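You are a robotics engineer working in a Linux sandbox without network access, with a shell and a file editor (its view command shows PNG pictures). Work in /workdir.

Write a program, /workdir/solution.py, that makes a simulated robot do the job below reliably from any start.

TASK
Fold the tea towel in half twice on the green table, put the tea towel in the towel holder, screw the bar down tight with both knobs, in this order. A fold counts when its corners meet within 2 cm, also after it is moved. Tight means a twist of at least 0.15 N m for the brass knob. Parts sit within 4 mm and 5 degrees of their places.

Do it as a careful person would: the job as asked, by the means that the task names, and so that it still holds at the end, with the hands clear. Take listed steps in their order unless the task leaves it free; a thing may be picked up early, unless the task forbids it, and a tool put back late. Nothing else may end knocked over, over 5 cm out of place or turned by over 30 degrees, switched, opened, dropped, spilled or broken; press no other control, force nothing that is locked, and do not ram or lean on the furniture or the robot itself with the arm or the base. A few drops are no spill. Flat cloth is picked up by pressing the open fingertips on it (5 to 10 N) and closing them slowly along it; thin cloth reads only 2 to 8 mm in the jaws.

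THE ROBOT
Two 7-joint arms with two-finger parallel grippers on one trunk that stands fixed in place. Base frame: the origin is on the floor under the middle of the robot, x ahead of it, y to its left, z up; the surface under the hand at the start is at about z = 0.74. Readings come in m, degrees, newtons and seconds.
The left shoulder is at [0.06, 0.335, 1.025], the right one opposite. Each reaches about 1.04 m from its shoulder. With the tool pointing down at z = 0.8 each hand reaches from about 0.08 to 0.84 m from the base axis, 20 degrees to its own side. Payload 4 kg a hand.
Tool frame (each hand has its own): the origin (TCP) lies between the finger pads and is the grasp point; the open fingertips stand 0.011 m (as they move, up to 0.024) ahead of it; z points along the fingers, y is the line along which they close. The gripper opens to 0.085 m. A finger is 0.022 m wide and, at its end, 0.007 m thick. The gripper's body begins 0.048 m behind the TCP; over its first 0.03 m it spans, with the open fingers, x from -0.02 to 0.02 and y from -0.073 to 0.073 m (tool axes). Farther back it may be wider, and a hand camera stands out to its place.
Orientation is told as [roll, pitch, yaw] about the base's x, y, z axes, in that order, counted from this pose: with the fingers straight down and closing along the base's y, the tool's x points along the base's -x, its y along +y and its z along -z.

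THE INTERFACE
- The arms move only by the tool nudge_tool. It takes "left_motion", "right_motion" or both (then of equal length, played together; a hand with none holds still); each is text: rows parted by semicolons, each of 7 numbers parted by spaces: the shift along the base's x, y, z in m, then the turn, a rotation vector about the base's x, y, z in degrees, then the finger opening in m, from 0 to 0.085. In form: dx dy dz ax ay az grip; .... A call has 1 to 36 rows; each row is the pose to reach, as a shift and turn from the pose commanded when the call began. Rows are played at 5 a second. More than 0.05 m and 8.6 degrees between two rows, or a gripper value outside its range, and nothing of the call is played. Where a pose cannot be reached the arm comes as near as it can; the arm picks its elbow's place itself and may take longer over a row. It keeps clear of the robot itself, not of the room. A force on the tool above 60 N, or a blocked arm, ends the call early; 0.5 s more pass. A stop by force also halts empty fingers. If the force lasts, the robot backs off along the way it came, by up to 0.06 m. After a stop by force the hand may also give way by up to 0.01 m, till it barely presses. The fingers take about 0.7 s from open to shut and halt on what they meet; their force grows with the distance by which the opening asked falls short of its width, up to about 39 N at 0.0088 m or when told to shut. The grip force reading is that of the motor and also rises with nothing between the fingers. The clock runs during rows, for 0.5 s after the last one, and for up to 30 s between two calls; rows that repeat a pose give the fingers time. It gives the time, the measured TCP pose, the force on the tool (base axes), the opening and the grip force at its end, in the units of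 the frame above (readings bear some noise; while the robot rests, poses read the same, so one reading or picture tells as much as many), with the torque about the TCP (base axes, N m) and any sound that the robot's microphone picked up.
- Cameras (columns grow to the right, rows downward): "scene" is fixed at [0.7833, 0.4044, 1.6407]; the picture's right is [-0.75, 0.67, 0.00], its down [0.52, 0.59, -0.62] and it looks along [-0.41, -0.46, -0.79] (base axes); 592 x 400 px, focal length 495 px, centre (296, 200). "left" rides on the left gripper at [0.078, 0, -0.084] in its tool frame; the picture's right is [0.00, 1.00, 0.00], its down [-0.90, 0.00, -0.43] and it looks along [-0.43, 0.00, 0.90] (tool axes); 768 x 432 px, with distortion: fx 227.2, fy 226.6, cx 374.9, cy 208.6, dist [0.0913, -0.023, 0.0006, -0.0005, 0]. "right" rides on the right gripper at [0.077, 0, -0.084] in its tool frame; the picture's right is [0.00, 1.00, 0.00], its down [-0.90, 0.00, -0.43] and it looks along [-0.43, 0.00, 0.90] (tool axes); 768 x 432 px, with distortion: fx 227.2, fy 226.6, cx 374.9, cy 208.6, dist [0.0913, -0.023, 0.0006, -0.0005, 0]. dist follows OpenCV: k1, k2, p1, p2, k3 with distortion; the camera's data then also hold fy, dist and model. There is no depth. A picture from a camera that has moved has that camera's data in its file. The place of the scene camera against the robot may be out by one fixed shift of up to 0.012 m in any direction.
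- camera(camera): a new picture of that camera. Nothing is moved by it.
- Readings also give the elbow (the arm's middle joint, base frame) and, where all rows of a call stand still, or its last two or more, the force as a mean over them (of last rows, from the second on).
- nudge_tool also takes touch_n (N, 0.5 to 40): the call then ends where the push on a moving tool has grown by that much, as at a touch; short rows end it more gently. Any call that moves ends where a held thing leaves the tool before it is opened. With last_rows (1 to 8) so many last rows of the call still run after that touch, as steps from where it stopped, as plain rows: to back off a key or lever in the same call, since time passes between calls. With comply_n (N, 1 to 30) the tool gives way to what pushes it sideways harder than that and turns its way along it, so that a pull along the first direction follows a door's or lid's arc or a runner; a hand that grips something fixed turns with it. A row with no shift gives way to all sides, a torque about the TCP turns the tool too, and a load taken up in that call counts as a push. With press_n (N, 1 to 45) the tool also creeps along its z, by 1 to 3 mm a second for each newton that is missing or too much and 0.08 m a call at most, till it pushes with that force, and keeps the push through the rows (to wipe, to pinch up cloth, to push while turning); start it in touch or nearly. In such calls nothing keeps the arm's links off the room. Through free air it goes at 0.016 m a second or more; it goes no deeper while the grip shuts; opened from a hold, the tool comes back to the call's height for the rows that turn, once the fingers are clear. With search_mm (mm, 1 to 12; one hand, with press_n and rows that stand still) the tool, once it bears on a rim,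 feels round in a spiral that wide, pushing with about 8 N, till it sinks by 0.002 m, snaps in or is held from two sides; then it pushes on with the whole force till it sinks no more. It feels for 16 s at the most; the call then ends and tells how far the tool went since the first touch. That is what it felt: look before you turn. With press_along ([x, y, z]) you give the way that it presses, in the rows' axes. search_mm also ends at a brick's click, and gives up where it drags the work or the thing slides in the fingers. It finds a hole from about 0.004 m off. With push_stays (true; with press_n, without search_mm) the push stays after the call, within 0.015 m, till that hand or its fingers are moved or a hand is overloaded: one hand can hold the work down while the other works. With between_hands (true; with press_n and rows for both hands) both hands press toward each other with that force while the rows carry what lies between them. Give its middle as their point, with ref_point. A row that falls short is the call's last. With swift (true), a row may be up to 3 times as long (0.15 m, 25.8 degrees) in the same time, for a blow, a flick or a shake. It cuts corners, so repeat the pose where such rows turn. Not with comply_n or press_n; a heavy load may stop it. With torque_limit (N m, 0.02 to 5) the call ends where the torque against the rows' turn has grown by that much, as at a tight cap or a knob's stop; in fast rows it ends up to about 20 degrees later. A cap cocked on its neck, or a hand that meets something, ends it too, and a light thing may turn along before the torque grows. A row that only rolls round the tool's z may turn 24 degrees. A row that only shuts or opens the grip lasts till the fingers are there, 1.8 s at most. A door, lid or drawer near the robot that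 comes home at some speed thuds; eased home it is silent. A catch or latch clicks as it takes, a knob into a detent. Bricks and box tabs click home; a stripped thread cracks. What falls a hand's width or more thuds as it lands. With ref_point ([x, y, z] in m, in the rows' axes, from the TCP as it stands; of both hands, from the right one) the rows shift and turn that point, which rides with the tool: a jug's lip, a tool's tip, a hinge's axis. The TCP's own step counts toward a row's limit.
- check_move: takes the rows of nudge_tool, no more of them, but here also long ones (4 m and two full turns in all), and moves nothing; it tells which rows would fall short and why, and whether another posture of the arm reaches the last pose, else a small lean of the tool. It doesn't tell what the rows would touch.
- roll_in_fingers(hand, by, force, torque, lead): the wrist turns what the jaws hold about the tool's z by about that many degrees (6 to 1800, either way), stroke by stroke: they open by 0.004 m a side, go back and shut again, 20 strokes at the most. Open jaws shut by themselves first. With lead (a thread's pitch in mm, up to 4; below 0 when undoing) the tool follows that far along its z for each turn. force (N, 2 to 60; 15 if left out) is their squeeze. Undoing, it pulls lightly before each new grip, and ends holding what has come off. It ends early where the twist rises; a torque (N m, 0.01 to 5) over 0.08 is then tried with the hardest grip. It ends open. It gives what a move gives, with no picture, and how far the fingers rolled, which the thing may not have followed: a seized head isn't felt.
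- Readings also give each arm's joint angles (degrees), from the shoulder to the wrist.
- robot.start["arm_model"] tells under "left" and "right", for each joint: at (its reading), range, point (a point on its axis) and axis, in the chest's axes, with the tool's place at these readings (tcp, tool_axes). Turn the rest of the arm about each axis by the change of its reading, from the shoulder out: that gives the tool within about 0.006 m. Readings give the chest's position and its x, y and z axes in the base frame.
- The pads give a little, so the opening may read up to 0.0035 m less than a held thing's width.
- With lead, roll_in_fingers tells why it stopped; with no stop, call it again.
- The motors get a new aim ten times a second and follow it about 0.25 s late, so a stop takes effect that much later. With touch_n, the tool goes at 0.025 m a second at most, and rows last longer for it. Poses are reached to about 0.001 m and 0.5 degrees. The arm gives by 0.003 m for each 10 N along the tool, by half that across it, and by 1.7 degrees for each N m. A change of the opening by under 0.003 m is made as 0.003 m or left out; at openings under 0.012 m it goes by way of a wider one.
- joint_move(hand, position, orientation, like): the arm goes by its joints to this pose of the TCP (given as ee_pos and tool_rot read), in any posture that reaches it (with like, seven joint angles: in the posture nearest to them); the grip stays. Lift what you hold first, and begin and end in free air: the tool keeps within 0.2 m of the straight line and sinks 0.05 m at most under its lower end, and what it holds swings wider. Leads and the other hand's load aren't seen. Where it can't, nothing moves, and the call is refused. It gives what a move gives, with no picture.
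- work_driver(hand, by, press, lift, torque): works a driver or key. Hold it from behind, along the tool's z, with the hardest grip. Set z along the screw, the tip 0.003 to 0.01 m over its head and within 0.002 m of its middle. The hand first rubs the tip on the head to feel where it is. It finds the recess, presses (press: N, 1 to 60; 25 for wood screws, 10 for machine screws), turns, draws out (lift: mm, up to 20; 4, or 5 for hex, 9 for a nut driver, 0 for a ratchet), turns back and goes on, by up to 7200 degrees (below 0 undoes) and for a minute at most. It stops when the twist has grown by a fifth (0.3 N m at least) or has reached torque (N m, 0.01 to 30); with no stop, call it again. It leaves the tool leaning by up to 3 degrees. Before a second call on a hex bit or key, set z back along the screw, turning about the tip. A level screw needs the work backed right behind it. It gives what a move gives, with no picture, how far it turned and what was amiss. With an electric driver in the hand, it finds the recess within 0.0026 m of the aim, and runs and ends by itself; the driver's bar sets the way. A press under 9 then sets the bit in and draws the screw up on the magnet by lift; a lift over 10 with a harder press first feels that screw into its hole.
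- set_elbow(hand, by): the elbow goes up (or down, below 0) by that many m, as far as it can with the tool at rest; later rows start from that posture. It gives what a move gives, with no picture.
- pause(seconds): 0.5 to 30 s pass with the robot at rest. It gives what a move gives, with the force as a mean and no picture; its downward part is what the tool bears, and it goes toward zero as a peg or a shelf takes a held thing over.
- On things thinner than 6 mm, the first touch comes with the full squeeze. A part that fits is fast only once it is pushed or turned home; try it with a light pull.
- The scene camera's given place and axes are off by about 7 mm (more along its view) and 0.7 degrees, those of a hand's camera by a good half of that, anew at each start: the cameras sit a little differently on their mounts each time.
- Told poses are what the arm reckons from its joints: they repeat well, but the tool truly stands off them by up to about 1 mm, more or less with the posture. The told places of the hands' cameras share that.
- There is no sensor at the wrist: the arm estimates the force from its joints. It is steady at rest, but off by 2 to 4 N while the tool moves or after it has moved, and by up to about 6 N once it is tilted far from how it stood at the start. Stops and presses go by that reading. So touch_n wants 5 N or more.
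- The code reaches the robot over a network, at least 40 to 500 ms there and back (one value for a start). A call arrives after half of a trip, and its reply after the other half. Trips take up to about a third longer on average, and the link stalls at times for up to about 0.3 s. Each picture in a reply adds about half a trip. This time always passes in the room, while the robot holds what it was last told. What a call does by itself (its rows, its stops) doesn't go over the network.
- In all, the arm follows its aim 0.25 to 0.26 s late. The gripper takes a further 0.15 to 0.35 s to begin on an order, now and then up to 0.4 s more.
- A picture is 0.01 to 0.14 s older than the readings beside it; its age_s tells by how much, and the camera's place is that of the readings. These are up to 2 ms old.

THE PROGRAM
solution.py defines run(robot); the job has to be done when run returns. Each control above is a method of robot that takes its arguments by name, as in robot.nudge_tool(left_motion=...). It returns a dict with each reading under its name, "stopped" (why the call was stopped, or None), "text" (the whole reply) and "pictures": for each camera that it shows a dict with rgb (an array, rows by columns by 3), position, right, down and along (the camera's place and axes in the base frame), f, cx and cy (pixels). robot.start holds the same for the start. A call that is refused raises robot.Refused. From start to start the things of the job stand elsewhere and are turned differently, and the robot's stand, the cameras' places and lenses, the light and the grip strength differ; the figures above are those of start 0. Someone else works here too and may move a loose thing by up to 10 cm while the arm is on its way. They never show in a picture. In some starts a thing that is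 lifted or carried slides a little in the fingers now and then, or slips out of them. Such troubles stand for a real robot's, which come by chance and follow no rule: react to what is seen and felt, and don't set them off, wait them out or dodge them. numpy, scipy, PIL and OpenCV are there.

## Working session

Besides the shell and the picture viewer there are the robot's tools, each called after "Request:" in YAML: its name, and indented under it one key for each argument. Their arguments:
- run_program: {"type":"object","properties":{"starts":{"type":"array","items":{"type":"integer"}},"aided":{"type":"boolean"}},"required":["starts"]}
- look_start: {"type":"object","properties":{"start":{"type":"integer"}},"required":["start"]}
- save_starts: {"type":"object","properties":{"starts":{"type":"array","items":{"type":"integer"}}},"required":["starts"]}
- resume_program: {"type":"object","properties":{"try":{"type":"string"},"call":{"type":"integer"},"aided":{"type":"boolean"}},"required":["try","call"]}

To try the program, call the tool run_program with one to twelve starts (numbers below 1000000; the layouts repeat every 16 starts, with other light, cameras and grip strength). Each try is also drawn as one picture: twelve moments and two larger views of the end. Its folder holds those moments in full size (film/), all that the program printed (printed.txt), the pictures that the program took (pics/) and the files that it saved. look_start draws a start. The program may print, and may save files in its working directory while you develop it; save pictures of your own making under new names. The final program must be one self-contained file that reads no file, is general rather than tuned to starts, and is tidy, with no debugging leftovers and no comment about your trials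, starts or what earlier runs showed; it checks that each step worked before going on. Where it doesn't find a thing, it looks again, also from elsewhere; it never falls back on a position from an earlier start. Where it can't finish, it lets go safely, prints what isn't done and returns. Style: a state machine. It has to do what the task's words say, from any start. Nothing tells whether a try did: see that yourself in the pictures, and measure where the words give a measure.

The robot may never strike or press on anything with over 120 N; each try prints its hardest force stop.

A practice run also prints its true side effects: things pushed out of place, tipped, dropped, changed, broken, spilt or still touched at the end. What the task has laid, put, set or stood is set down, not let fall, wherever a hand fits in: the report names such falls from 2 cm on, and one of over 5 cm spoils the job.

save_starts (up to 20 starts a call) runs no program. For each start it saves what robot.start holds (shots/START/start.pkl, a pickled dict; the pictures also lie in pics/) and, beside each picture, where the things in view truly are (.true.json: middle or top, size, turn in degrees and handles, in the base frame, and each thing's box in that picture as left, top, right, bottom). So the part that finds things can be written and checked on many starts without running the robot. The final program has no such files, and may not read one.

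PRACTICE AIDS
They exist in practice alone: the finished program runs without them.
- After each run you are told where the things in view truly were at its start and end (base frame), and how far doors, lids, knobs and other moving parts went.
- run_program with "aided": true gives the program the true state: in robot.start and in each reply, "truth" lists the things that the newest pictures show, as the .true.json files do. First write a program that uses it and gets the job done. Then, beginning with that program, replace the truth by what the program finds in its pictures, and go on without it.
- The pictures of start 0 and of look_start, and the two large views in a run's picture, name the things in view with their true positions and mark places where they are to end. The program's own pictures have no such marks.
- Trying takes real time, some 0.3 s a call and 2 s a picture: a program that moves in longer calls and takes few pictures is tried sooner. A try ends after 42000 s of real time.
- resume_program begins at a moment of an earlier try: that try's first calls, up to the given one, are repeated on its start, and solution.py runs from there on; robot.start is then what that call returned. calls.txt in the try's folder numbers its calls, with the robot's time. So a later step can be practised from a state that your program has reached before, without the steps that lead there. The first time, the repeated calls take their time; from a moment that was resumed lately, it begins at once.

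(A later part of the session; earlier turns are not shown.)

```bash
cd /workdir; cat src/f_job.py
```

```text
# ---------------------------------------------------------------- the job

ONE_LAYER = Pinch(thickness=0.002, force=8, most_lean=2.5, spare=0.008, least_gap=0.0012)
TWO_LAYERS = Pinch(thickness=0.0028, force=8, most_lean=7, spare=0.008, least_gap=0.0012)
FOUR_LAYERS = Pinch(thickness=0.005, force=10, most_lean=16, spare=0.012, least_gap=0.0012)
FIRST_DEPTH, FIRST_INSET, FIRST_SHIFT, FIRST_OVER = 0.039, 0.036, 0.002, 0.004
SECOND_DEPTH = {LEFT: 0.05, RIGHT: 0.046}
SECOND_INSET = {LEFT: 0.028, RIGHT: 0.022}
SECOND_OVER = 0.008
STOW_DEPTH, STOW_SHARE, STOW_YAW, STOW_EDGE = 0.03, 0.3, -7.0, 0.067
ALL_LAYERS_GAP = 0.0037     # with less between the jaws, the inner layers have slid out
NEAT, FAIR, MEETING = 0.012, 0.016, 0.02        # between corners
GRASP_HEIGHT = 0.027        # of the TCP over what a bar or knob stands on
BAR_TOP = TABLE + END_WALL + BAR_HEIGHT
TIGHT = 0.25                # N m
WORK_CENTRE, WORK_HALF = np.array([0.6, -0.08, TABLE + 0.001]), (0.32, 0.48)
STEPS = ('fold the towel once', 'fold the towel twice', 'put the towel in the holder', 'lay the bar on',
         'tighten the first knob', 'tighten the second knob')


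class Job:
    """The state machine. Each state looks, acts, checks, and returns the state that comes next."""
    MOST_STATES, MOST_TROUBLES = 80, 20

    def __init__(self, robot):
        self.arms = Arms(robot)
        self.first_views = {hand: [self.arms.view(hand, robot.start['pictures'][hand])] for hand in HANDS}
        self.steps_done, self.flaws = 0, []
        self.flat = None            # the towel as it lay at first
        self.patches = {}           # the pattern at its corners
        self.towel = None           # the towel as last seen
        self.thin_pinches = 0
        self.holder = None
        self.knobs_on = []          # the ends of the holder that bear a knob
        self.park = None            # how to put away what the right hand carries

    def run(self):
        after_trouble = {self.clear_way: self.check_towel, self.fold_once: self.check_towel,
                         self.fold_twice: self.check_towel, self.stow: self.check_towel,
                         self.tighten_knob: self.take_knob_off}
        state, troubles = self.survey, 0
        for _ in range(self.MOST_STATES):
            try:
                state = state()
            except Exception as trouble:    # whatever went wrong, the hands let go and the job looks again
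                print(f'{state.__name__}: {trouble}')
                self.let_go()
                state, troubles = after_trouble.get(state, state), troubles + 1
            if not state or troubles == self.MOST_TROUBLES:
                break
        self.let_go()
        self.withdraw()
        undone = [*STEPS[self.steps_done:], *self.flaws]
        print('Not done: ' + '; '.join(undone) if undone else 'The job is done.')

    # ------------------------------------------------------------ states with the towel

    def survey(self):
        """Find the flat towel, calibrate the cameras on its checks and learn the pattern at its corners."""
        arms, views, self.first_views = self.arms, self.first_views, {hand: [] for hand in HANDS}

        def keep(new_views):
            for hand, view in zip(HANDS, new_views):
                views[hand].append(view)
            return Towel(Outline(new_views, WORK_CENTRE, WORK_HALF))

        arms.travel({hand: eye_pose(np.array([0.63, 0.04 + 0.13 * SIDE[hand], 0]), 0.19) for hand in HANDS})
        for hand in HANDS:
            views[hand] += arms.look(hand)
        towel = arms.seek('the towel', keep, self.overview())
        arms.travel({hand: eye_pose(towel.near[hand] + 0.03 * towel.forward + 0.03 * SIDE[hand] * towel.left, 0.11,
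                                    SIDE[hand] * towel.left) for hand in HANDS})
        for hand in HANDS:
            views[hand] += arms.look(hand)
            if not calibrate(views[hand]) and not calibrate(views[hand][1:]):
                raise Trouble(f'the views of the {hand} camera do not agree')
        views = views[LEFT][-3:] + views[RIGHT][-3:]
        self.flat = self.towel = towel = Towel(Outline(views, WORK_CENTRE, WORK_HALF))
        self.patches = {(end, hand): stripes(views, corners[hand], sign * towel.forward, -SIDE[hand] * towel.left,
                                             0.002, 0.002 + PATCH)
                        for end, corners, sign in (('near', towel.near, 1), ('far', towel.far, -1)) for hand in HANDS}
        return self.clear_way

    def check_towel(self):
        """See by its size how often the towel is folded, and whether its corners meet."""
        sizes = np.array([(1, 1), (0.5, 1), (0.5, 0.5)]) * (self.flat.length, self.flat.width)

        def find(views):
            towel = Towel(Outline(views, WORK_CENTRE, WORK_HALF))
            misfits = np.abs(sizes - (towel.length, towel.width)).max(axis=1)
            if misfits.min() > 0.05:
                raise Trouble('the towel lies in disorder')
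            return towel, misfits.argmin()

        self.towel, self.steps_done = self.arms.seek('the towel', find, self.overview())
        if self.steps_done == 1:
            for side in HANDS:
                self.neaten(side, self.patches['near', side], FAIR)
        if self.steps_done == 2:
            self.neaten(LEFT, self.patches['far', RIGHT], FAIR)
        return self.clear_way

    def clear_way(self):
        """Park a bar or a knob that lies on the towel or where the fingers and the cloth have to go."""
        towel, folds = self.towel, self.steps_done
        holder = self.find_holder() if folds == 2 else None

        def in_the_way(point):
            return towel.clearance(point) < (0.002, 0.025, 0.028)[folds] + KNOB_WIDTH / 2

        def in_the_lane(point):
            along, left = holder.local(point)
            return abs(along) < HOLDER_LENGTH / 2 and 0 < left < holder.local(towel.centre)[1]

        knobs = find_knobs(towel.outline.views, WORK_CENTRE, WORK_HALF, holder=holder)
        for knob in knobs:
            if in_the_way(knob) or (holder and in_the_lane(knob)):
                self.find_holder()
                self.take_knob(knob, [other for other in knobs if other is not knob])
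                self.park()
                return self.check_towel
        plan = towel.outline.plan
        if any(in_the_way(point) for point in plan.place(np.argwhere(plan.foreign() & (plan.blue > -0.3))[::9])):
            ends, holes_up = self.find_bar()
            if (any(map(in_the_way, np.linspace(*ends, 30)))
                    and self.find_holder().local(ends.mean(axis=0))[1] > HOLDER_WIDTH / 2 + 0.05):
                self.take_bar(ends, holes_up)
                self.park()
                return self.check_towel
        return (self.fold_once, self.fold_twice, self.stow)[folds]

    def fold_once(self):
        """Carry the near edge onto the far one."""
        arms, towel, depth = self.arms, self.towel, FIRST_DEPTH
        forward = towel.forward
        outward = {hand: SIDE[hand] * towel.left for hand in HANDS}
        rots = {hand: facing(outward[hand]) for hand in HANDS}
        arms.travel({hand: tip_pose(level(towel.near[hand] + 0.015 * forward - FIRST_INSET * outward[hand], TABLE + 0.05),
                                    rots[hand], gap=depth + ONE_LAYER.spare) for hand in HANDS})
        edges = {}
        for hand in HANDS:
            outline = Outline(arms.look(hand), level(towel.near[hand], TABLE + 0.001), (0.12, 0.12))
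            corner = outline.corner(-forward, outward[hand])
            if distance(corner, towel.near[hand]) > 0.012:
                raise Trouble('the towel has moved')
            edges[hand] = corner - FIRST_INSET * outward[hand]
        ONE_LAYER.take(arms, edges, dict.fromkeys(HANDS, depth), forward, rots)

        # The lift draws the towel toward the robot and away from the loose parts.
        height = towel.length / 2 - depth + 0.02
        rise = [-0.063 * t * t * forward + 0.03 * min(1, 1.5 * t) * towel.left + height * t * UP for t in shares(12)]
        rises = {hand: [level(arms.tip(hand), TABLE) + shift for shift in rise] for hand in HANDS}
        below = self.lift_edge(rises, forward, outward, rots, towel.length / 2)
        ends = {hand: level(below[hand] - (depth - FIRST_OVER) * forward - FIRST_INSET * outward[hand]
                            + FIRST_SHIFT * towel.left, TABLE + 0.008) for hand in HANDS}
        arms.play({hand: lay_path(arms.tip(hand), ends[hand], forward, rots[hand], 17, 16) for hand in HANDS})
        arms.play({hand: slip_off_path(arms.tip(hand), forward, rots[hand], 17, 0.024, 0.04, 0.004) for hand in HANDS})
        return self.check_towel

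    def fold_twice(self):
        """Carry the right edge onto the left one; the left hand takes its far end."""
        arms, towel = self.arms, self.towel
        toward = towel.left
        outward = {LEFT: towel.forward, RIGHT: -towel.forward}
        rots = dict.fromkeys(HANDS, facing(towel.forward))
        corners = {LEFT: towel.far[RIGHT], RIGHT: towel.near[RIGHT]}
        hover = {hand: tip_pose(level(corners[hand] - SECOND_INSET[hand] * outward[hand] - 0.04 * towel.forward
                                      + 0.015 * toward, TABLE + 0.06), rots[hand], gap=WIDE) for hand in HANDS}
        arms.travel({LEFT: shifted(hover[LEFT], 0.2 * toward + 0.04 * UP), RIGHT: hover[RIGHT]})
        arms.move(hover)
        edges = {}
        for hand in HANDS:
            outline = Outline(arms.look(hand), level(corners[hand], TABLE + 0.002), (0.12, 0.12))
            corner = outline.corner(outward[hand], -toward)
            if distance(corner, corners[hand]) > 0.015:
                raise Trouble('the towel has moved')
            edges[hand] = outline.edge(corner - SECOND_INSET[hand] * outward[hand], -toward)[0]
        TWO_LAYERS.take(arms, edges, SECOND_DEPTH, toward, rots)

        pins = {hand: arms.tip(hand) for hand in HANDS}
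        rises = {hand: [level(pins[hand], TABLE) - 0.045 * t * toward
                        + (towel.width / 2 - SECOND_DEPTH[hand] + 0.012) * t * UP for t in shares(9)] for hand in HANDS}
        arms.play({hand: [tip_pose(tip, rots[hand]) for tip in rises[hand][:3]] for hand in HANDS})
        if self.left_behind(LEFT, toward) > 0.018:
            lay_back(arms, pins, toward, rots)
            raise Trouble('the lower layer did not come along')
        below = self.lift_edge({hand: rises[hand][3:] for hand in HANDS}, toward, outward, rots, towel.width / 2)
        ends = {hand: level(below[hand] - (SECOND_DEPTH[hand] - SECOND_OVER) * toward
                            - SECOND_INSET[hand] * outward[hand], TABLE + 0.011) for hand in HANDS}
        # The hands keep their distance, so that the edge is neither stretched nor slack.
        span = (arms.tip(LEFT) - arms.tip(RIGHT)) @ towel.forward
        ends[RIGHT] += ((ends[LEFT] - ends[RIGHT]) @ towel.forward - span) * towel.forward
        arms.play({hand: lay_path(arms.tip(hand), ends[hand], toward, rots[hand], 22, 12) for hand in HANDS})
        arms.play({hand: brush_off_path(arms.tip(hand), toward, rots[hand], 22) for hand in HANDS})
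        return self.check_towel

    def stow(self):
        """Take the folded towel at its crease and draw it over the holder's side wall into the tray."""
        arms, towel, holder = self.arms, self.towel, self.holder
        crease = towel.near[RIGHT] + STOW_SHARE * (towel.far[RIGHT] - towel.near[RIGHT])
        in_tray = holder.local(crease)[1] < TRAY_WIDTH / 2
        base, rot = TABLE + TRAY_FLOOR * in_tray, facing(towel.forward)
        arms.travel({LEFT: eye_pose(level(crease) + 0.06 * AHEAD + 0.38 * LEFTWARD, 0.24),
                     RIGHT: tip_pose(level(crease - 0.04 * towel.forward, base + 0.065), rot, gap=WIDE)})
        outline = Outline(arms.look(RIGHT), level(crease, base + 0.003), (0.12, 0.12), in_tray)
        edge = outline.edge(crease, -towel.left, -0.025, 0.025)[0]
        if distance(edge, crease) > 0.02:
            raise Trouble('the towel has moved')
        FOUR_LAYERS.take(arms, {RIGHT: edge}, {RIGHT: STOW_DEPTH}, towel.left, {RIGHT: rot}, base)

        start = arms.tip(RIGHT)
        arms.play({RIGHT: [shifted(arms.pose(RIGHT), z * UP) for z in (0.003, 0.006, 0.006, 0.006)]})
        if arms.gap(RIGHT) < ALL_LAYERS_GAP and self.thin_pinches < 2:
            self.thin_pinches += 1
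            lay_back(arms, {RIGHT: start}, towel.left, {RIGHT: rot})
            raise Trouble('only the outer layer is in the fingers')
        along = holder.local(start)[0] - holder.local(towel.centre)[0]
        left, yaw = holder.local(start)[1] - 0.05 * (not in_tray), STOW_YAW

        def carry(left, height, tilt):
            forward = turn(UP, yaw) @ holder.forward
            return tip_pose(holder.at(along, left, TABLE + height), facing(forward), -left_of(forward), tilt)

        def trailing_edge(height):
            """Where the edge that trails behind the fingers lies on the holder's axes, and how far askew."""
            def find(views):
                outline = Outline(views, level(expected, TABLE + height), (0.2, 0.12))
                forward = outline.forward()
                return Part(*[outline.corner(end * forward, left_of(forward)) for end in (-1, 1)])

            expected = holder.at(0, holder.local(arms.tip(RIGHT))[1] + towel.width - STOW_DEPTH)
            found = arms.seek('the edge of the towel', find,
                              {LEFT: eye_pose(expected + 0.05 * AHEAD + 0.07 * LEFTWARD, 0.24)})
            return holder.local(found.centre), heading(found.forward) - heading(holder.forward)

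        lifted = holder.at(along, left, start[2] + 0.055)
        arms.follow({RIGHT: [tip_pose(start + (lifted - start) * t, rot, -towel.left, 16 + 14 * t) for t in shares(8)]})
        arms.move({RIGHT: carry(min(left, TRAY_WIDTH / 2), 0.06, 30)}, step=0.015)
        middle, askew = trailing_edge(0.012)
        yaw = np.clip(yaw - askew, -22, 10)
        along += np.clip(-middle[0] - 0.002 * askew, -0.02, 0.02)
        now = holder.local(arms.tip(RIGHT))[1]
        farthest = STOW_DEPTH - TRAY_WIDTH / 2 - 0.01
        left = min(now, max(farthest + 0.02, now + STOW_EDGE + 0.005 - middle[1]) + 0.03)
        arms.move({RIGHT: carry(max(left, min(0.035, now)), 0.055, 30)}, step=0.012)
        arms.move({RIGHT: carry(left, 0.035, 25)}, step=0.01)
        middle, askew = trailing_edge(0.018)
        yaw = np.clip(yaw - askew, -22, 10)
        left += min(0, STOW_EDGE - middle[1] - 0.001 * max(0, askew))
        arms.play({RIGHT: [carry(max(farthest, left), 0.026, 25)]}, step=0.008)
        forward = turn(UP, yaw) @ holder.forward
        arms.play({RIGHT: slip_off_path(arms.tip(RIGHT), -left_of(forward), facing(forward), 25, 0.02, 0.006, 0.008)})
        return self.check_stowed

    def check_stowed(self):
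        """See that the towel lies inside the holder's walls, and stroke back what the move has shifted."""
        arms, holder = self.arms, self.find_holder()
< truncated lines 260-455 >
..., find, {LEFT: self.watch_pose(middle)})
        slide, drop = ((near + far) / 2 - middle) @ forward, middle[2] - (near[2] + far[2]) / 2
        rise = np.degrees(np.arcsin((far[2] - near[2]) / np.linalg.norm(far - near)))
        return {'slide': slide * (abs(slide) > 0.0012), 'drop': drop * (abs(drop) > 0.003), 'rise': rise * (abs(rise) > 0.8)}

    @staticmethod
    def watch_pose(middle):
        """From here the left camera sees both ends of a bar whose middle the right hand is over."""
        return middle + 0.18 * LEFTWARD + 0.11 * UP, lean(facing(-LEFTWARD), LEFTWARD, 30), WIDE

    def find_loose_knobs(self):
        """Of the knobs that are not on a stud, the one nearest to the place for tipping, and any other."""
        def find(views):
            eye = views[0].place
            fitted = [self.holder.at(end * STUD_SPAN / 2, 0, BAR_TOP + KNOB_HEIGHT / 2) for end in self.knobs_on]
            fitted = [eye + (knob - eye) * (eye[2] - TABLE - KNOB_HEIGHT / 2) / (eye[2] - knob[2]) for knob in fitted]
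            knobs = [knob for knob in find_knobs(views[:1], WORK_CENTRE, WORK_HALF, holder=self.holder)
                     if all(distance(knob, other) > 0.015 for other in fitted)]
            knobs.sort(key=lambda knob: distance(knob, self.tipping_place()))
            return (knobs[0], knobs[1:]) if knobs else None

        self.make_room()
        # The later places look down the outside of each wall, which may hide a knob that has rolled there.
        for ahead, left in (0.18, -0.01), (0.08, 0.15), (-0.12, 0.14), (0.0, -0.14):
            with suppress(Trouble):
                return self.arms.seek('a knob', find, {RIGHT: eye_pose(self.holder.at(ahead, left), 0.22, -LEFTWARD)})
        raise Trouble('no loose knob can be found')

    # ------------------------------------------------------------ steps with the towel

    def lift_edge(self, rises, toward, outward, rots, span):
        """Lift a pinched edge and bring it over the table again; returns the corners that it is to meet."""
        arms = self.arms
        try:
            arms.follow({hand: [tip_pose(tip, rots[hand]) for tip in rise + [rise[-1] + 0.07 * t * toward for t in shares(4)]]
                         for hand, rise in rises.items()})
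            if not all(arms.holds(hand) for hand in HANDS):
                raise Trouble('the cloth slipped from the fingers')
            return {hand: Outline(arms.look(hand), level(arms.tip(hand) + 0.85 * span * toward + 0.02 * outward[hand],
                                                         TABLE + 0.001), (0.14, 0.14)).corner(toward, outward[hand])
                    for hand in HANDS}
        except Trouble:
            arms.play({hand: [tip_pose(level(arms.tip(hand), TABLE + 0.006) - 0.9 * (arms.tip(hand)[2] - TABLE) * toward,
                                       rots[hand])] for hand in HANDS}, step=0.02)
            raise

    def left_behind(self, hand, toward):
        """How far the cloth reaches out on the table from the fingertips that have lifted its edge."""
        tip = self.arms.tip(hand)
        points = Outline(self.arms.look(hand), level(tip, TABLE + 0.001), (0.14, 0.14)).points - tip
        return -np.sort(points[points @ self.towel.forward > -0.01] @ toward)[10]

    def neaten(self, side, patch, limit):
        """Stroke the top layer until its far corner on one side lies on the outer one; returns how far off it is."""
        arms, towel = self.arms, self.towel
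        forward, outward, corner = towel.forward, SIDE[side] * towel.left, towel.far[side]
        in_tray, rot = self.steps_done > 2, facing(forward)
        hand = LEFT if corner[1] > 0.1 else RIGHT
        if hand == RIGHT:
            self.make_room()

        def measure(views):
            outer = Outline(views, corner - 0.04 * (forward + outward) + 0.002 * UP, (0.13, 0.13), in_tray).corner(forward, outward)
            return outer, top_corner(views, patch, outer + 0.003 * UP, -forward, -outward)

        for strokes_left in (3, 2, 1, 0):
            outer, top = arms.seek('the corners', measure, {hand: eye_pose(corner - 0.012 * (forward + outward), 0.12, forward)})
            apart = distance(top, outer)
            if apart < limit or not strokes_left:
                break
            start = level(top - 0.035 * forward - 0.03 * outward, corner[2] + 0.004)
            stroke = level(outer - top) * min(0.04, apart - 0.004) / apart
            arms.travel({hand: tip_pose(start + 0.03 * UP, rot)})
            arms.move({hand: tip_pose(start, rot)}, step=0.012)
            arms.press([hand], 3, rows=5)
            pose = arms.pose(hand)
            arms.play({hand: [shifted(pose, stroke * t) for t in shares(8)]
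                       + [shifted(pose, stroke + z * UP) for z in (0.005, 0.015, 0.035)]})
        print(f'After step {self.steps_done} the {side} corners are {1000 * apart:.0f} mm apart.')
        return apart

    # ------------------------------------------------------------ steps with the bar and the knobs

    def grasp(self, pose, park):
        """Go down around a thing, shut on it and lift it."""
        arms = self.arms
        if arms.lower({RIGHT: pose}) and arms.pos(RIGHT)[2] > pose[0][2] + 0.004:
            raise Trouble('the fingers met something on the way down')
        arms.jaws(RIGHT, 0.03, 0.021, 0.014, 0, 0)
        if not BAR_HEIGHT - 0.004 < arms.gap(RIGHT) < KNOB_WIDTH + 0.004:
            arms.jaws(RIGHT, *[pose[2]] * 3)
            raise Trouble('the fingers did not close on the part')
        self.park = park
        arms.rise([RIGHT])

    def check_grip(self):
        if not self.arms.holds(RIGHT):
            raise Trouble('the part slipped from the fingers')

    def release(self):
        self.park = None
        self.arms.jaws(RIGHT, 0.034, 0.036, 0.036)
        self.arms.rise([RIGHT], TABLE + 0.115)

    def set_down(self, point, rot):
        arms = self.arms
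        arms.rise([RIGHT])
        arms.travel({RIGHT: (level(point, TABLE + GRASP_HEIGHT + 0.025), rot, 0.0)})
        arms.lower({RIGHT: (level(point, TABLE + GRASP_HEIGHT - 0.004), rot, 0.0)})
        self.release()

    def take_bar(self, ends, holes_up):
        """Take the bar at its middle; returns how differently the left camera places it."""
        arms, bar, again = self.arms, Part(*ends), ends
        rot = lean(facing(bar.forward), bar.forward, np.degrees(np.arcsin((ends[0, 2] - ends[1, 2]) / STUD_SPAN)))
        aside = np.clip(0.022 - self.room_beside(ends), 0, 0.004) * bar.left
        pose = bar.centre + aside - (GRASP_HEIGHT - BAR_HEIGHT + 0.003 * (not holes_up)) * rot[:, 2], rot, 0.036
        arms.travel({RIGHT: shifted(pose, 0.03 * UP)})
        if holes_up:
            arms.travel({LEFT: self.watch_pose(bar.centre)})
            again = holes_near(arms.look(LEFT)[0], ends)
            if again is None or max(map(distance, again, ends)) > 0.008:
                raise Trouble('the bar has moved')
        self.grasp(pose, self.park_bar)
        return again.mean(axis=0) - bar.centre

    def park_bar(self):
        self.make_room()
        self.set_down(self.holder.at(0, HOLDER_WIDTH / 2 + 0.04), facing(self.holder.forward))

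    def draw_out(self, ends):
        """Draw the bar away from the holder's wall with the fingertips on its top."""
        arms, bar = self.arms, Part(*ends)
        self.feel_top(bar.centre, facing(bar.forward), 0.02)
        arms.press([RIGHT], 6, rows=5)
        arms.play({RIGHT: [shifted(arms.pose(RIGHT), 0.025 * self.holder.left)]}, step=0.004)
        arms.rise([RIGHT])

    def lay_bar_flat(self):
        """Put the held bar on the free table; if it is on its side, tip it past its edge so that it lies down."""
        arms, left = self.arms, self.holder.left
        spot, rot = self.holder.at(0.03, HOLDER_WIDTH / 2 + 0.11), facing(self.holder.forward)
        self.make_room()
        if arms.gap(RIGHT) > BAR_WIDTH - 0.003:
            return self.set_down(spot, rot)
        arms.travel({RIGHT: tip_pose(spot + 0.04 * UP, rot)})
        arms.move({RIGHT: tip_pose(spot + 0.03 * UP, rot, -left, 48)})
        arms.lower({RIGHT: tip_pose(spot + 0.004 * UP, rot, -left, 48)}, force=5)
        self.park = None
        pose = arms.pose(RIGHT)
        upper = pose[1][:, 1] * np.sign(pose[1][2, 1])
        opened = shifted(pose, 0.014 * upper + 0.002 * UP, 0.044)
        arms.play({RIGHT: [shifted(pose, 0.007 * upper + 0.001 * UP, 0.03), opened, opened, opened]})
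        arms.move({RIGHT: shifted(opened, -0.045 * left)})
        arms.move({RIGHT: tip_pose(spot - 0.045 * left + 0.09 * UP, rot, gap=0.044)})

    def take_knob(self, knob, others):
        """Take a knob across its width, with its top toward the camera if it lies; returns its tilt."""
        arms, holder = self.arms, self.holder

        def level_under(point):
            if holder.outside(point, TRAY_LENGTH, TRAY_WIDTH) > 0:
                return TABLE
            return BAR_TOP if abs(holder.local(point)[1]) < BAR_WIDTH / 2 else TABLE + TRAY_FLOOR + 0.005

        def find(views):
            found = find_knobs(views[:1], knob, (0.13, 0.13), base, holder)
            return min(found, key=lambda other: distance(other, knob), default=None)

        def room(direction, off_centre=0.0):
            """How free the two fingers are, with a liking for a centred grip and the plain way round."""
            def fingers(out):
                return [knob + side * out * left_of(direction) + (along + off_centre) * direction
                        for side in (-1, 1) for along in (-0.01, 0.01)]

            gaps = [distance(finger, other) - KNOB_WIDTH / 2 for finger in fingers(0.025) for other in others]
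            gaps += [abs(holder.local(finger)[1]) - BAR_WIDTH / 2 - 0.007
                     for finger in fingers(0.023) + fingers(0.036) if TABLE < base < BAR_TOP]
            gaps += [abs(holder.outside(finger, STUD_SPAN)) - 0.007 for finger in fingers(0.023) + fingers(0.036)]
            return min(*gaps, 0.0 if off_centre else 0.016) - 0.00002 * abs(heading(direction))

        base = level_under(knob)
        knob = arms.seek('the knob', find, {RIGHT: eye_pose(knob, base - TABLE + 0.115)})
        arms.travel({RIGHT: drawn_in(RIGHT, eye_pose(knob, base - TABLE + 0.1))})
        tilt, toward = knob_lie(arms.look(RIGHT)[0], knob, holder)
        bearing = heading(knob - SHOULDER[RIGHT])
        direction = turn(UP, bearing + np.clip(wrapped(heading(toward) - bearing), -160, 160)) @ AHEAD
        off_centre, cramped = 0.0, tilt % 180 and room(direction) < 0
        if tilt % 180 == 0 or cramped:
            grips = [(turn(UP, angle) @ AHEAD, off) for angle in range(-90, 76, 15) for off in (0.0, -0.005, 0.005)]
            direction, off_centre = max(grips, key=lambda grip: room(*grip))
        pose = level(knob + off_centre * direction, base + GRASP_HEIGHT), facing(direction), 0.04
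        slant, back = lean_needed(RIGHT, pose), overreach(RIGHT, pose)[1]
        if slant > 1.3:
            pose = pose[0], lean(facing(-back), back, slant + 4), 0.04
        arms.travel({RIGHT: shifted(pose, 0.024 * UP)})
        again = find(arms.look(RIGHT))
        if base == TABLE and (again is None or distance(again, knob) > 0.005):
            raise Trouble('the knob has moved')
        self.grasp(pose, lambda: self.park_knob(pose[1]))
        if slant > 1.3 or off_centre or cramped:
            raise Trouble('the knob could not be taken squarely where it was')
        return tilt

    def tipping_place(self):
        return self.holder.at(0.12, HOLDER_WIDTH / 2 + 0.08)

    def tip_knob_over(self):
        """Let the held knob down on the free table with its far side turned up, so that it settles a quarter turn on."""
        arms, spot, rot = self.arms, self.tipping_place(), facing(AHEAD)
        arms.travel({RIGHT: tip_pose(spot + 0.04 * UP, rot)})
        arms.move({RIGHT: tip_pose(spot + 0.03 * UP, rot, -AHEAD, 66)})
        arms.lower({RIGHT: tip_pose(spot + 0.006 * UP, rot, -AHEAD, 66)}, force=6)
        self.park = None
        arms.jaws(RIGHT, 0.03, 0.04, 0.04, 0.04)
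        arms.move({RIGHT: tip_pose(spot + 0.05 * UP, rot, -AHEAD, 66, 0.04)}, step=0.02)
        arms.move({RIGHT: tip_pose(spot + 0.09 * UP, rot, gap=0.04)})

    def park_knob(self, rot):
        """Put the knob on a free place beyond the holder's far end, with the hand turned as it took it."""
        arms = self.arms
        places = [self.holder.at(HOLDER_LENGTH / 2 + 0.06, left) for left in (0.0, 0.07, -0.06)]
        self.make_room()
        arms.travel({RIGHT: drawn_in(RIGHT, eye_pose(places[2], 0.16, -LEFTWARD))})
        taken = find_knobs(arms.look(RIGHT), places[0], (0.1, 0.15), holder=self.holder)
        self.set_down(max(places, key=lambda place: min([distance(place, knob) for knob in taken] + [0.06])), rot)

    def hold_down(self, end):
        """Press on an end wall of the holder with the left hand, and keep pressing."""
        arms = self.arms
        spot = self.holder.at(end * STUD_SPAN / 2, HOLDER_WIDTH / 2 - 0.025, TABLE + END_WALL)
        upright = tip_pose(spot, facing(self.holder.forward))
        pose = tip_pose(spot, upright[1], overreach(LEFT, upright)[1], max(20, lean_needed(LEFT, upright) + 6))
        arms.travel({LEFT: shifted(pose, 0.015 * UP)})
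        if not arms.lower({LEFT: shifted(pose, -0.004 * UP)}, force=6):
            raise Trouble('the left hand missed the holder')
        arms.press([LEFT], 12, press_along=[0, 0, -1], push_stays=True)

    def feel_top(self, point, rot, above):
        """The height at which the shut fingers, coming down from this far above a point, touch something."""
        arms = self.arms
        arms.rise([RIGHT])
        arms.jaws(RIGHT, 0, 0, 0)
        arms.travel({RIGHT: tip_pose(point + above * UP, rot)})
        arms.lower({RIGHT: tip_pose(point - 0.005 * UP, rot)}, force=6)
        return arms.tip(RIGHT)[2]

    # ------------------------------------------------------------ ending

    def let_go(self):
        """Set down whatever the hands hold, open them and lift them clear."""
        arms = self.arms
        arms.rest()
        for hand in HANDS:
            try:
                if hand == RIGHT and self.park and arms.holds(hand):
                    self.park()
                if arms.holds(hand):
                    arms.lower({hand: shifted(arms.pose(hand), UP * (TABLE + 0.004 - arms.tip(hand)[2]))})
                    arms.jaws(hand, *[arms.gap(hand) + 0.014] * 4)
                arms.rise([hand], TABLE + 0.12)
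            except (Trouble, arms.robot.Refused) as trouble:
                print(f'letting go: {trouble}')
        self.park = None

    def withdraw(self):
        try:
            self.arms.travel({LEFT: self.aside(), RIGHT: eye_pose(np.array([0.56, -0.24, 0]), 0.22)})
        except (Trouble, self.arms.robot.Refused) as trouble:
            print(f'withdrawing: {trouble}')


def run(robot):
    Job(robot).run()
```

```bash
cd /workdir; sed -n 255,460p src/f_job.py
```

```text
        return self.check_stowed

    def check_stowed(self):
        """See that the towel lies inside the holder's walls, and stroke back what the move has shifted."""
        arms, holder = self.arms, self.find_holder()

        def find(views):
            return Towel(Outline(views, holder.at(z=TABLE + TRAY_FLOOR + 0.002), (0.22, 0.24), in_tray=True))

        self.towel = arms.seek('the towel', find, {RIGHT: eye_pose(holder.at(0.07), 0.19, holder.forward)})
        if max(holder.outside(corner, TRAY_LENGTH, TRAY_WIDTH) for corner in self.towel.corners) > 0.01:
            return self.stow
        self.steps_done = 3
        if self.neaten(LEFT, self.patches['far', RIGHT], NEAT) > MEETING:
            self.flaws.append('keep the corners of the towel together')
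        return self.lay_bar

    # ------------------------------------------------------------ states with the bar and the knobs

    def lay_bar(self):
        """Put the bar over both studs."""
        arms = self.arms
        holder = self.find_holder()
        ends, holes_up = self.find_bar()
        if self.room_beside(ends) < 0.017:
            self.draw_out(ends)
            return self.lay_bar
        bias = self.take_bar(ends, holes_up)
        if not holes_up or arms.gap(RIGHT) < BAR_WIDTH - 0.003:
            self.lay_bar_flat()
            return self.lay_bar
        top, seat = TABLE + STUD_TOP + GRASP_HEIGHT, TABLE + END_WALL + GRASP_HEIGHT
        arms.travel({RIGHT: (holder.at(z=top + 0.018), facing(holder.forward), 0.0)})
        held = self.bar_in_hand(bias)
        # The hand goes where the bar, as it sits in the fingers, is level over the studs.
        rot = turn(holder.left, held['rise']) @ facing(holder.forward)
        top, seat = top + max(0, held['drop']), seat + max(0, held['drop'])
        arms.move({RIGHT: (holder.at(-held['slide'], 0, top + 0.006), rot, 0.0)})
        arms.lower({RIGHT: (level(arms.pos(RIGHT), seat - 0.008), rot, 0.0)})
        for _ in range(2):
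            if arms.pos(RIGHT)[2] > seat + 0.004:
                arms.press([RIGHT], 8, search_mm=5)
                arms.lower({RIGHT: (level(arms.pos(RIGHT), seat - 0.008), arms.rot(RIGHT), 0.0)}, force=10)
        if not arms.holds(RIGHT) or arms.pos(RIGHT)[2] > seat + 0.008:
            raise Trouble('the bar did not go over the studs')
        self.release()
        if self.feel_top(holder.at(z=BAR_TOP), facing(holder.forward), 0.02) > BAR_TOP + 0.003:
            raise Trouble('the bar does not lie on the holder')
        self.steps_done = 4
        return self.set_knob

    def set_knob(self):
        """Set a knob on the next free stud."""
        arms, end = self.arms, 1 if self.knobs_on else -1
        if not self.bar_is_on(self.find_holder()) and not self.knobs_on:
            self.steps_done = 3
            return self.lay_bar
        if self.take_knob(*self.find_loose_knobs()):
            self.tip_knob_over()
            return self.set_knob
        arms.travel({RIGHT: eye_pose(self.holder.at(end * STUD_SPAN / 2), 0.115, -LEFTWARD)})
        self.check_grip()
        self.hold_down(-end)
        stud = self.find_end(end, self.holder)
        top = TABLE + STUD_TOP + GRASP_HEIGHT
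        above = level(stud, top + 0.006), facing(-LEFTWARD), 0.0
        arms.follow({RIGHT: [shifted(above, 0.012 * UP), above, above]}, step=0.03)
        self.check_grip()
        arms.lower({RIGHT: shifted(above, -0.02 * UP)}, force=5)
        if arms.pos(RIGHT)[2] > top - 0.003:
            arms.press([RIGHT], 8, search_mm=6)
        self.check_grip()
        if distance(arms.pos(RIGHT), stud) > 0.007 or not 0.002 < top - arms.pos(RIGHT)[2] < 0.011:
            raise Trouble('the knob did not go onto the stud')
        self.park = None
        self.knobs_on.append(end)
        return self.tighten_knob

    def tighten_knob(self):
        """Screw the held knob down while the left hand keeps the holder from turning."""
        arms = self.arms
        for _ in range(4):
            told = arms.screw(RIGHT, 1, force=15, torque=TIGHT)
            tight = 'twist at the wrist rose' in told
            if tight or 'nothing' in told:
                break
        seated = level(arms.pos(RIGHT), BAR_TOP + KNOB_HEIGHT)
        self.release()
        if not tight or self.feel_top(seated, arms.rot(RIGHT), 0.015) > seated[2] + 0.003:
            raise Trouble('the knob is not down tight')
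        self.steps_done = 4 + len(self.knobs_on)
        return self.set_knob if len(self.knobs_on) < 2 else None

    def take_knob_off(self):
        """Undo the knob that did not go down tight, so that it can be set anew."""
        arms, end, rot = self.arms, self.knobs_on[-1], facing(AHEAD)
        seated = self.holder.at(end * STUD_SPAN / 2, 0, BAR_TOP + KNOB_HEIGHT)
        self.make_room()
        top = self.feel_top(seated, rot, 0.03)
        if top < seated[2] - 0.003:
            self.knobs_on.pop()
            return self.set_knob
        pose = level(seated, top - KNOB_HEIGHT + GRASP_HEIGHT), rot, 0.04
        arms.move({RIGHT: shifted(pose, 0.03 * UP)})
        self.hold_down(-end)
        arms.lower({RIGHT: pose})
        for _ in range(5):
            arms.screw(RIGHT, -1, force=30)
            if arms.gap(RIGHT) < KNOB_WIDTH + 0.002:
                break
        else:
            raise Trouble('the knob does not come off')
        arms.jaws(RIGHT, 0, 0)
        self.knobs_on.pop()
        self.park = lambda: self.park_knob(rot)
        self.let_go()
        return self.set_knob

    # ------------------------------------------------------------ looking

    @staticmethod
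    def overview():
        """Poses from which the two cameras together see the whole work area."""
        return {LEFT: eye_pose(np.array([0.58, 0.26, 0]), 0.21, LEFTWARD),
                RIGHT: eye_pose(np.array([0.58, -0.14, 0]), 0.21, -LEFTWARD)}

    @staticmethod
    def aside():
        """Where the left hand waits while the right one works."""
        return eye_pose(np.array([0.56, 0.24, 0]), 0.2)

    def make_room(self):
        if self.arms.pos(LEFT)[1] < 0.2:
            self.arms.travel({LEFT: self.aside()})

    def find_holder(self):
        self.make_room()
        rough = self.arms.seek('the holder', lambda views: find_holder(views, WORK_CENTRE, WORK_HALF),
                               {RIGHT: eye_pose(np.array([0.53, -0.32, 0]), 0.22, -LEFTWARD)})
        holder = Part(*[self.find_end(end, rough) for end in (-1, 1)])
        if abs(holder.span - STUD_SPAN) > 0.005:
            raise Trouble('the studs do not show where they should')
        self.holder = holder
        return holder

    def find_end(self, end, holder):
        """The stud at one end of the holder, or the knob on it, seen from straight above."""
        def find(views):
            if end in self.knobs_on:
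                return next(iter(find_knobs(views[:1], near, (0.045, 0.045), BAR_TOP)), None)
            return find_stud(views[0], near, BAR_TOP if self.steps_done > 3 else TABLE + END_WALL)

        near = holder.at(end * STUD_SPAN / 2)
        for _ in range(3):
            near = self.arms.seek('a stud', find, {RIGHT: eye_pose(near, 0.115, -LEFTWARD)})
            if distance(near, self.arms.pos(RIGHT) - 0.078 * LEFTWARD) < 0.009:
                break
        return near

    def find_bar(self):
        """The two holes in the top of the bar; if none show there, the like places on its top, and False."""
        def by_shape(views):
            return find_bar_by_shape(views[:1], WORK_CENTRE, WORK_HALF)

        arms, pose = self.arms, eye_pose(np.array([0.57, -0.22, 0]), 0.19, -LEFTWARD)
        self.make_room()
        try:
            ends = np.array(arms.seek('the bar', lambda views: find_bar(views, WORK_CENTRE, WORK_HALF), {RIGHT: pose}))
        except Trouble:
            rough = arms.seek('the bar', by_shape, {RIGHT: pose})
            bar = arms.seek('the bar', by_shape, {RIGHT: eye_pose(rough.centre, 0.2, -LEFTWARD)})
            top = self.feel_top(bar.at(z=TABLE + BAR_HEIGHT), facing(bar.forward), 0.06)
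            return np.array([bar.at(end * STUD_SPAN / 2, 0, top) for end in (-1, 1)]), False
        if ends[:, 2].max() < TABLE + BAR_HEIGHT + 0.007:
            ends[:, 2] = TABLE + BAR_HEIGHT
        return ends, True

    def room_beside(self, ends):
        """The room for a finger between the bar and the holder's left wall."""
        left = self.holder.local(ends.mean(axis=0))[1] - HOLDER_WIDTH / 2
        return left - BAR_WIDTH / 2 if left > 0 and ends[:, 2].mean() < TABLE + 0.03 else np.inf

    def bar_is_on(self, holder):
        """Whether the bar lies along the line from stud to stud."""
        def find(views):
            plan = Map(views, holder.at(z=BAR_TOP), (STUD_SPAN / 2 - 0.03, 0.006), holder.forward)
            return plan.whites().mean() < 0.03 and (plan.red > 0.2).mean() > 0.8 if plan.seen.mean() > 0.9 else None

        return self.arms.seek('the bar', find, {RIGHT: eye_pose(holder.centre, 0.17, -LEFTWARD)})

    def bar_in_hand(self, bias):
        """How far the held bar has slid along itself, sunk, and risen at its far end."""
        arms = self.arms
        forward, middle = arms.rot(RIGHT)[:, 0], arms.pos(RIGHT) - (GRASP_HEIGHT - BAR_HEIGHT) * UP

        def find(views):
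            eye, spots = views[0].place, holes_near(views[0], middle + np.outer((-0.5, 0.5), STUD_SPAN * forward))
            return None if spots is None else [eye + ray * ((middle - eye) @ left_of(forward)) / (ray @ left_of(forward))
                                               for ray in spots - bias - eye]

        near, far = arms.seek('the holes of the bar', find, {LEFT: self.watch_pose(middle)})
        slide, drop = ((near + far) / 2 - middle) @ forward, middle[2] - (near[2] + far[2]) / 2
        rise = np.degrees(np.arcsin((far[2] - near[2]) / np.linalg.norm(far - near)))
        return {'slide': slide * (abs(slide) > 0.0012), 'drop': drop * (abs(drop) > 0.003), 'rise': rise * (abs(rise) > 0.8)}

    @staticmethod
```

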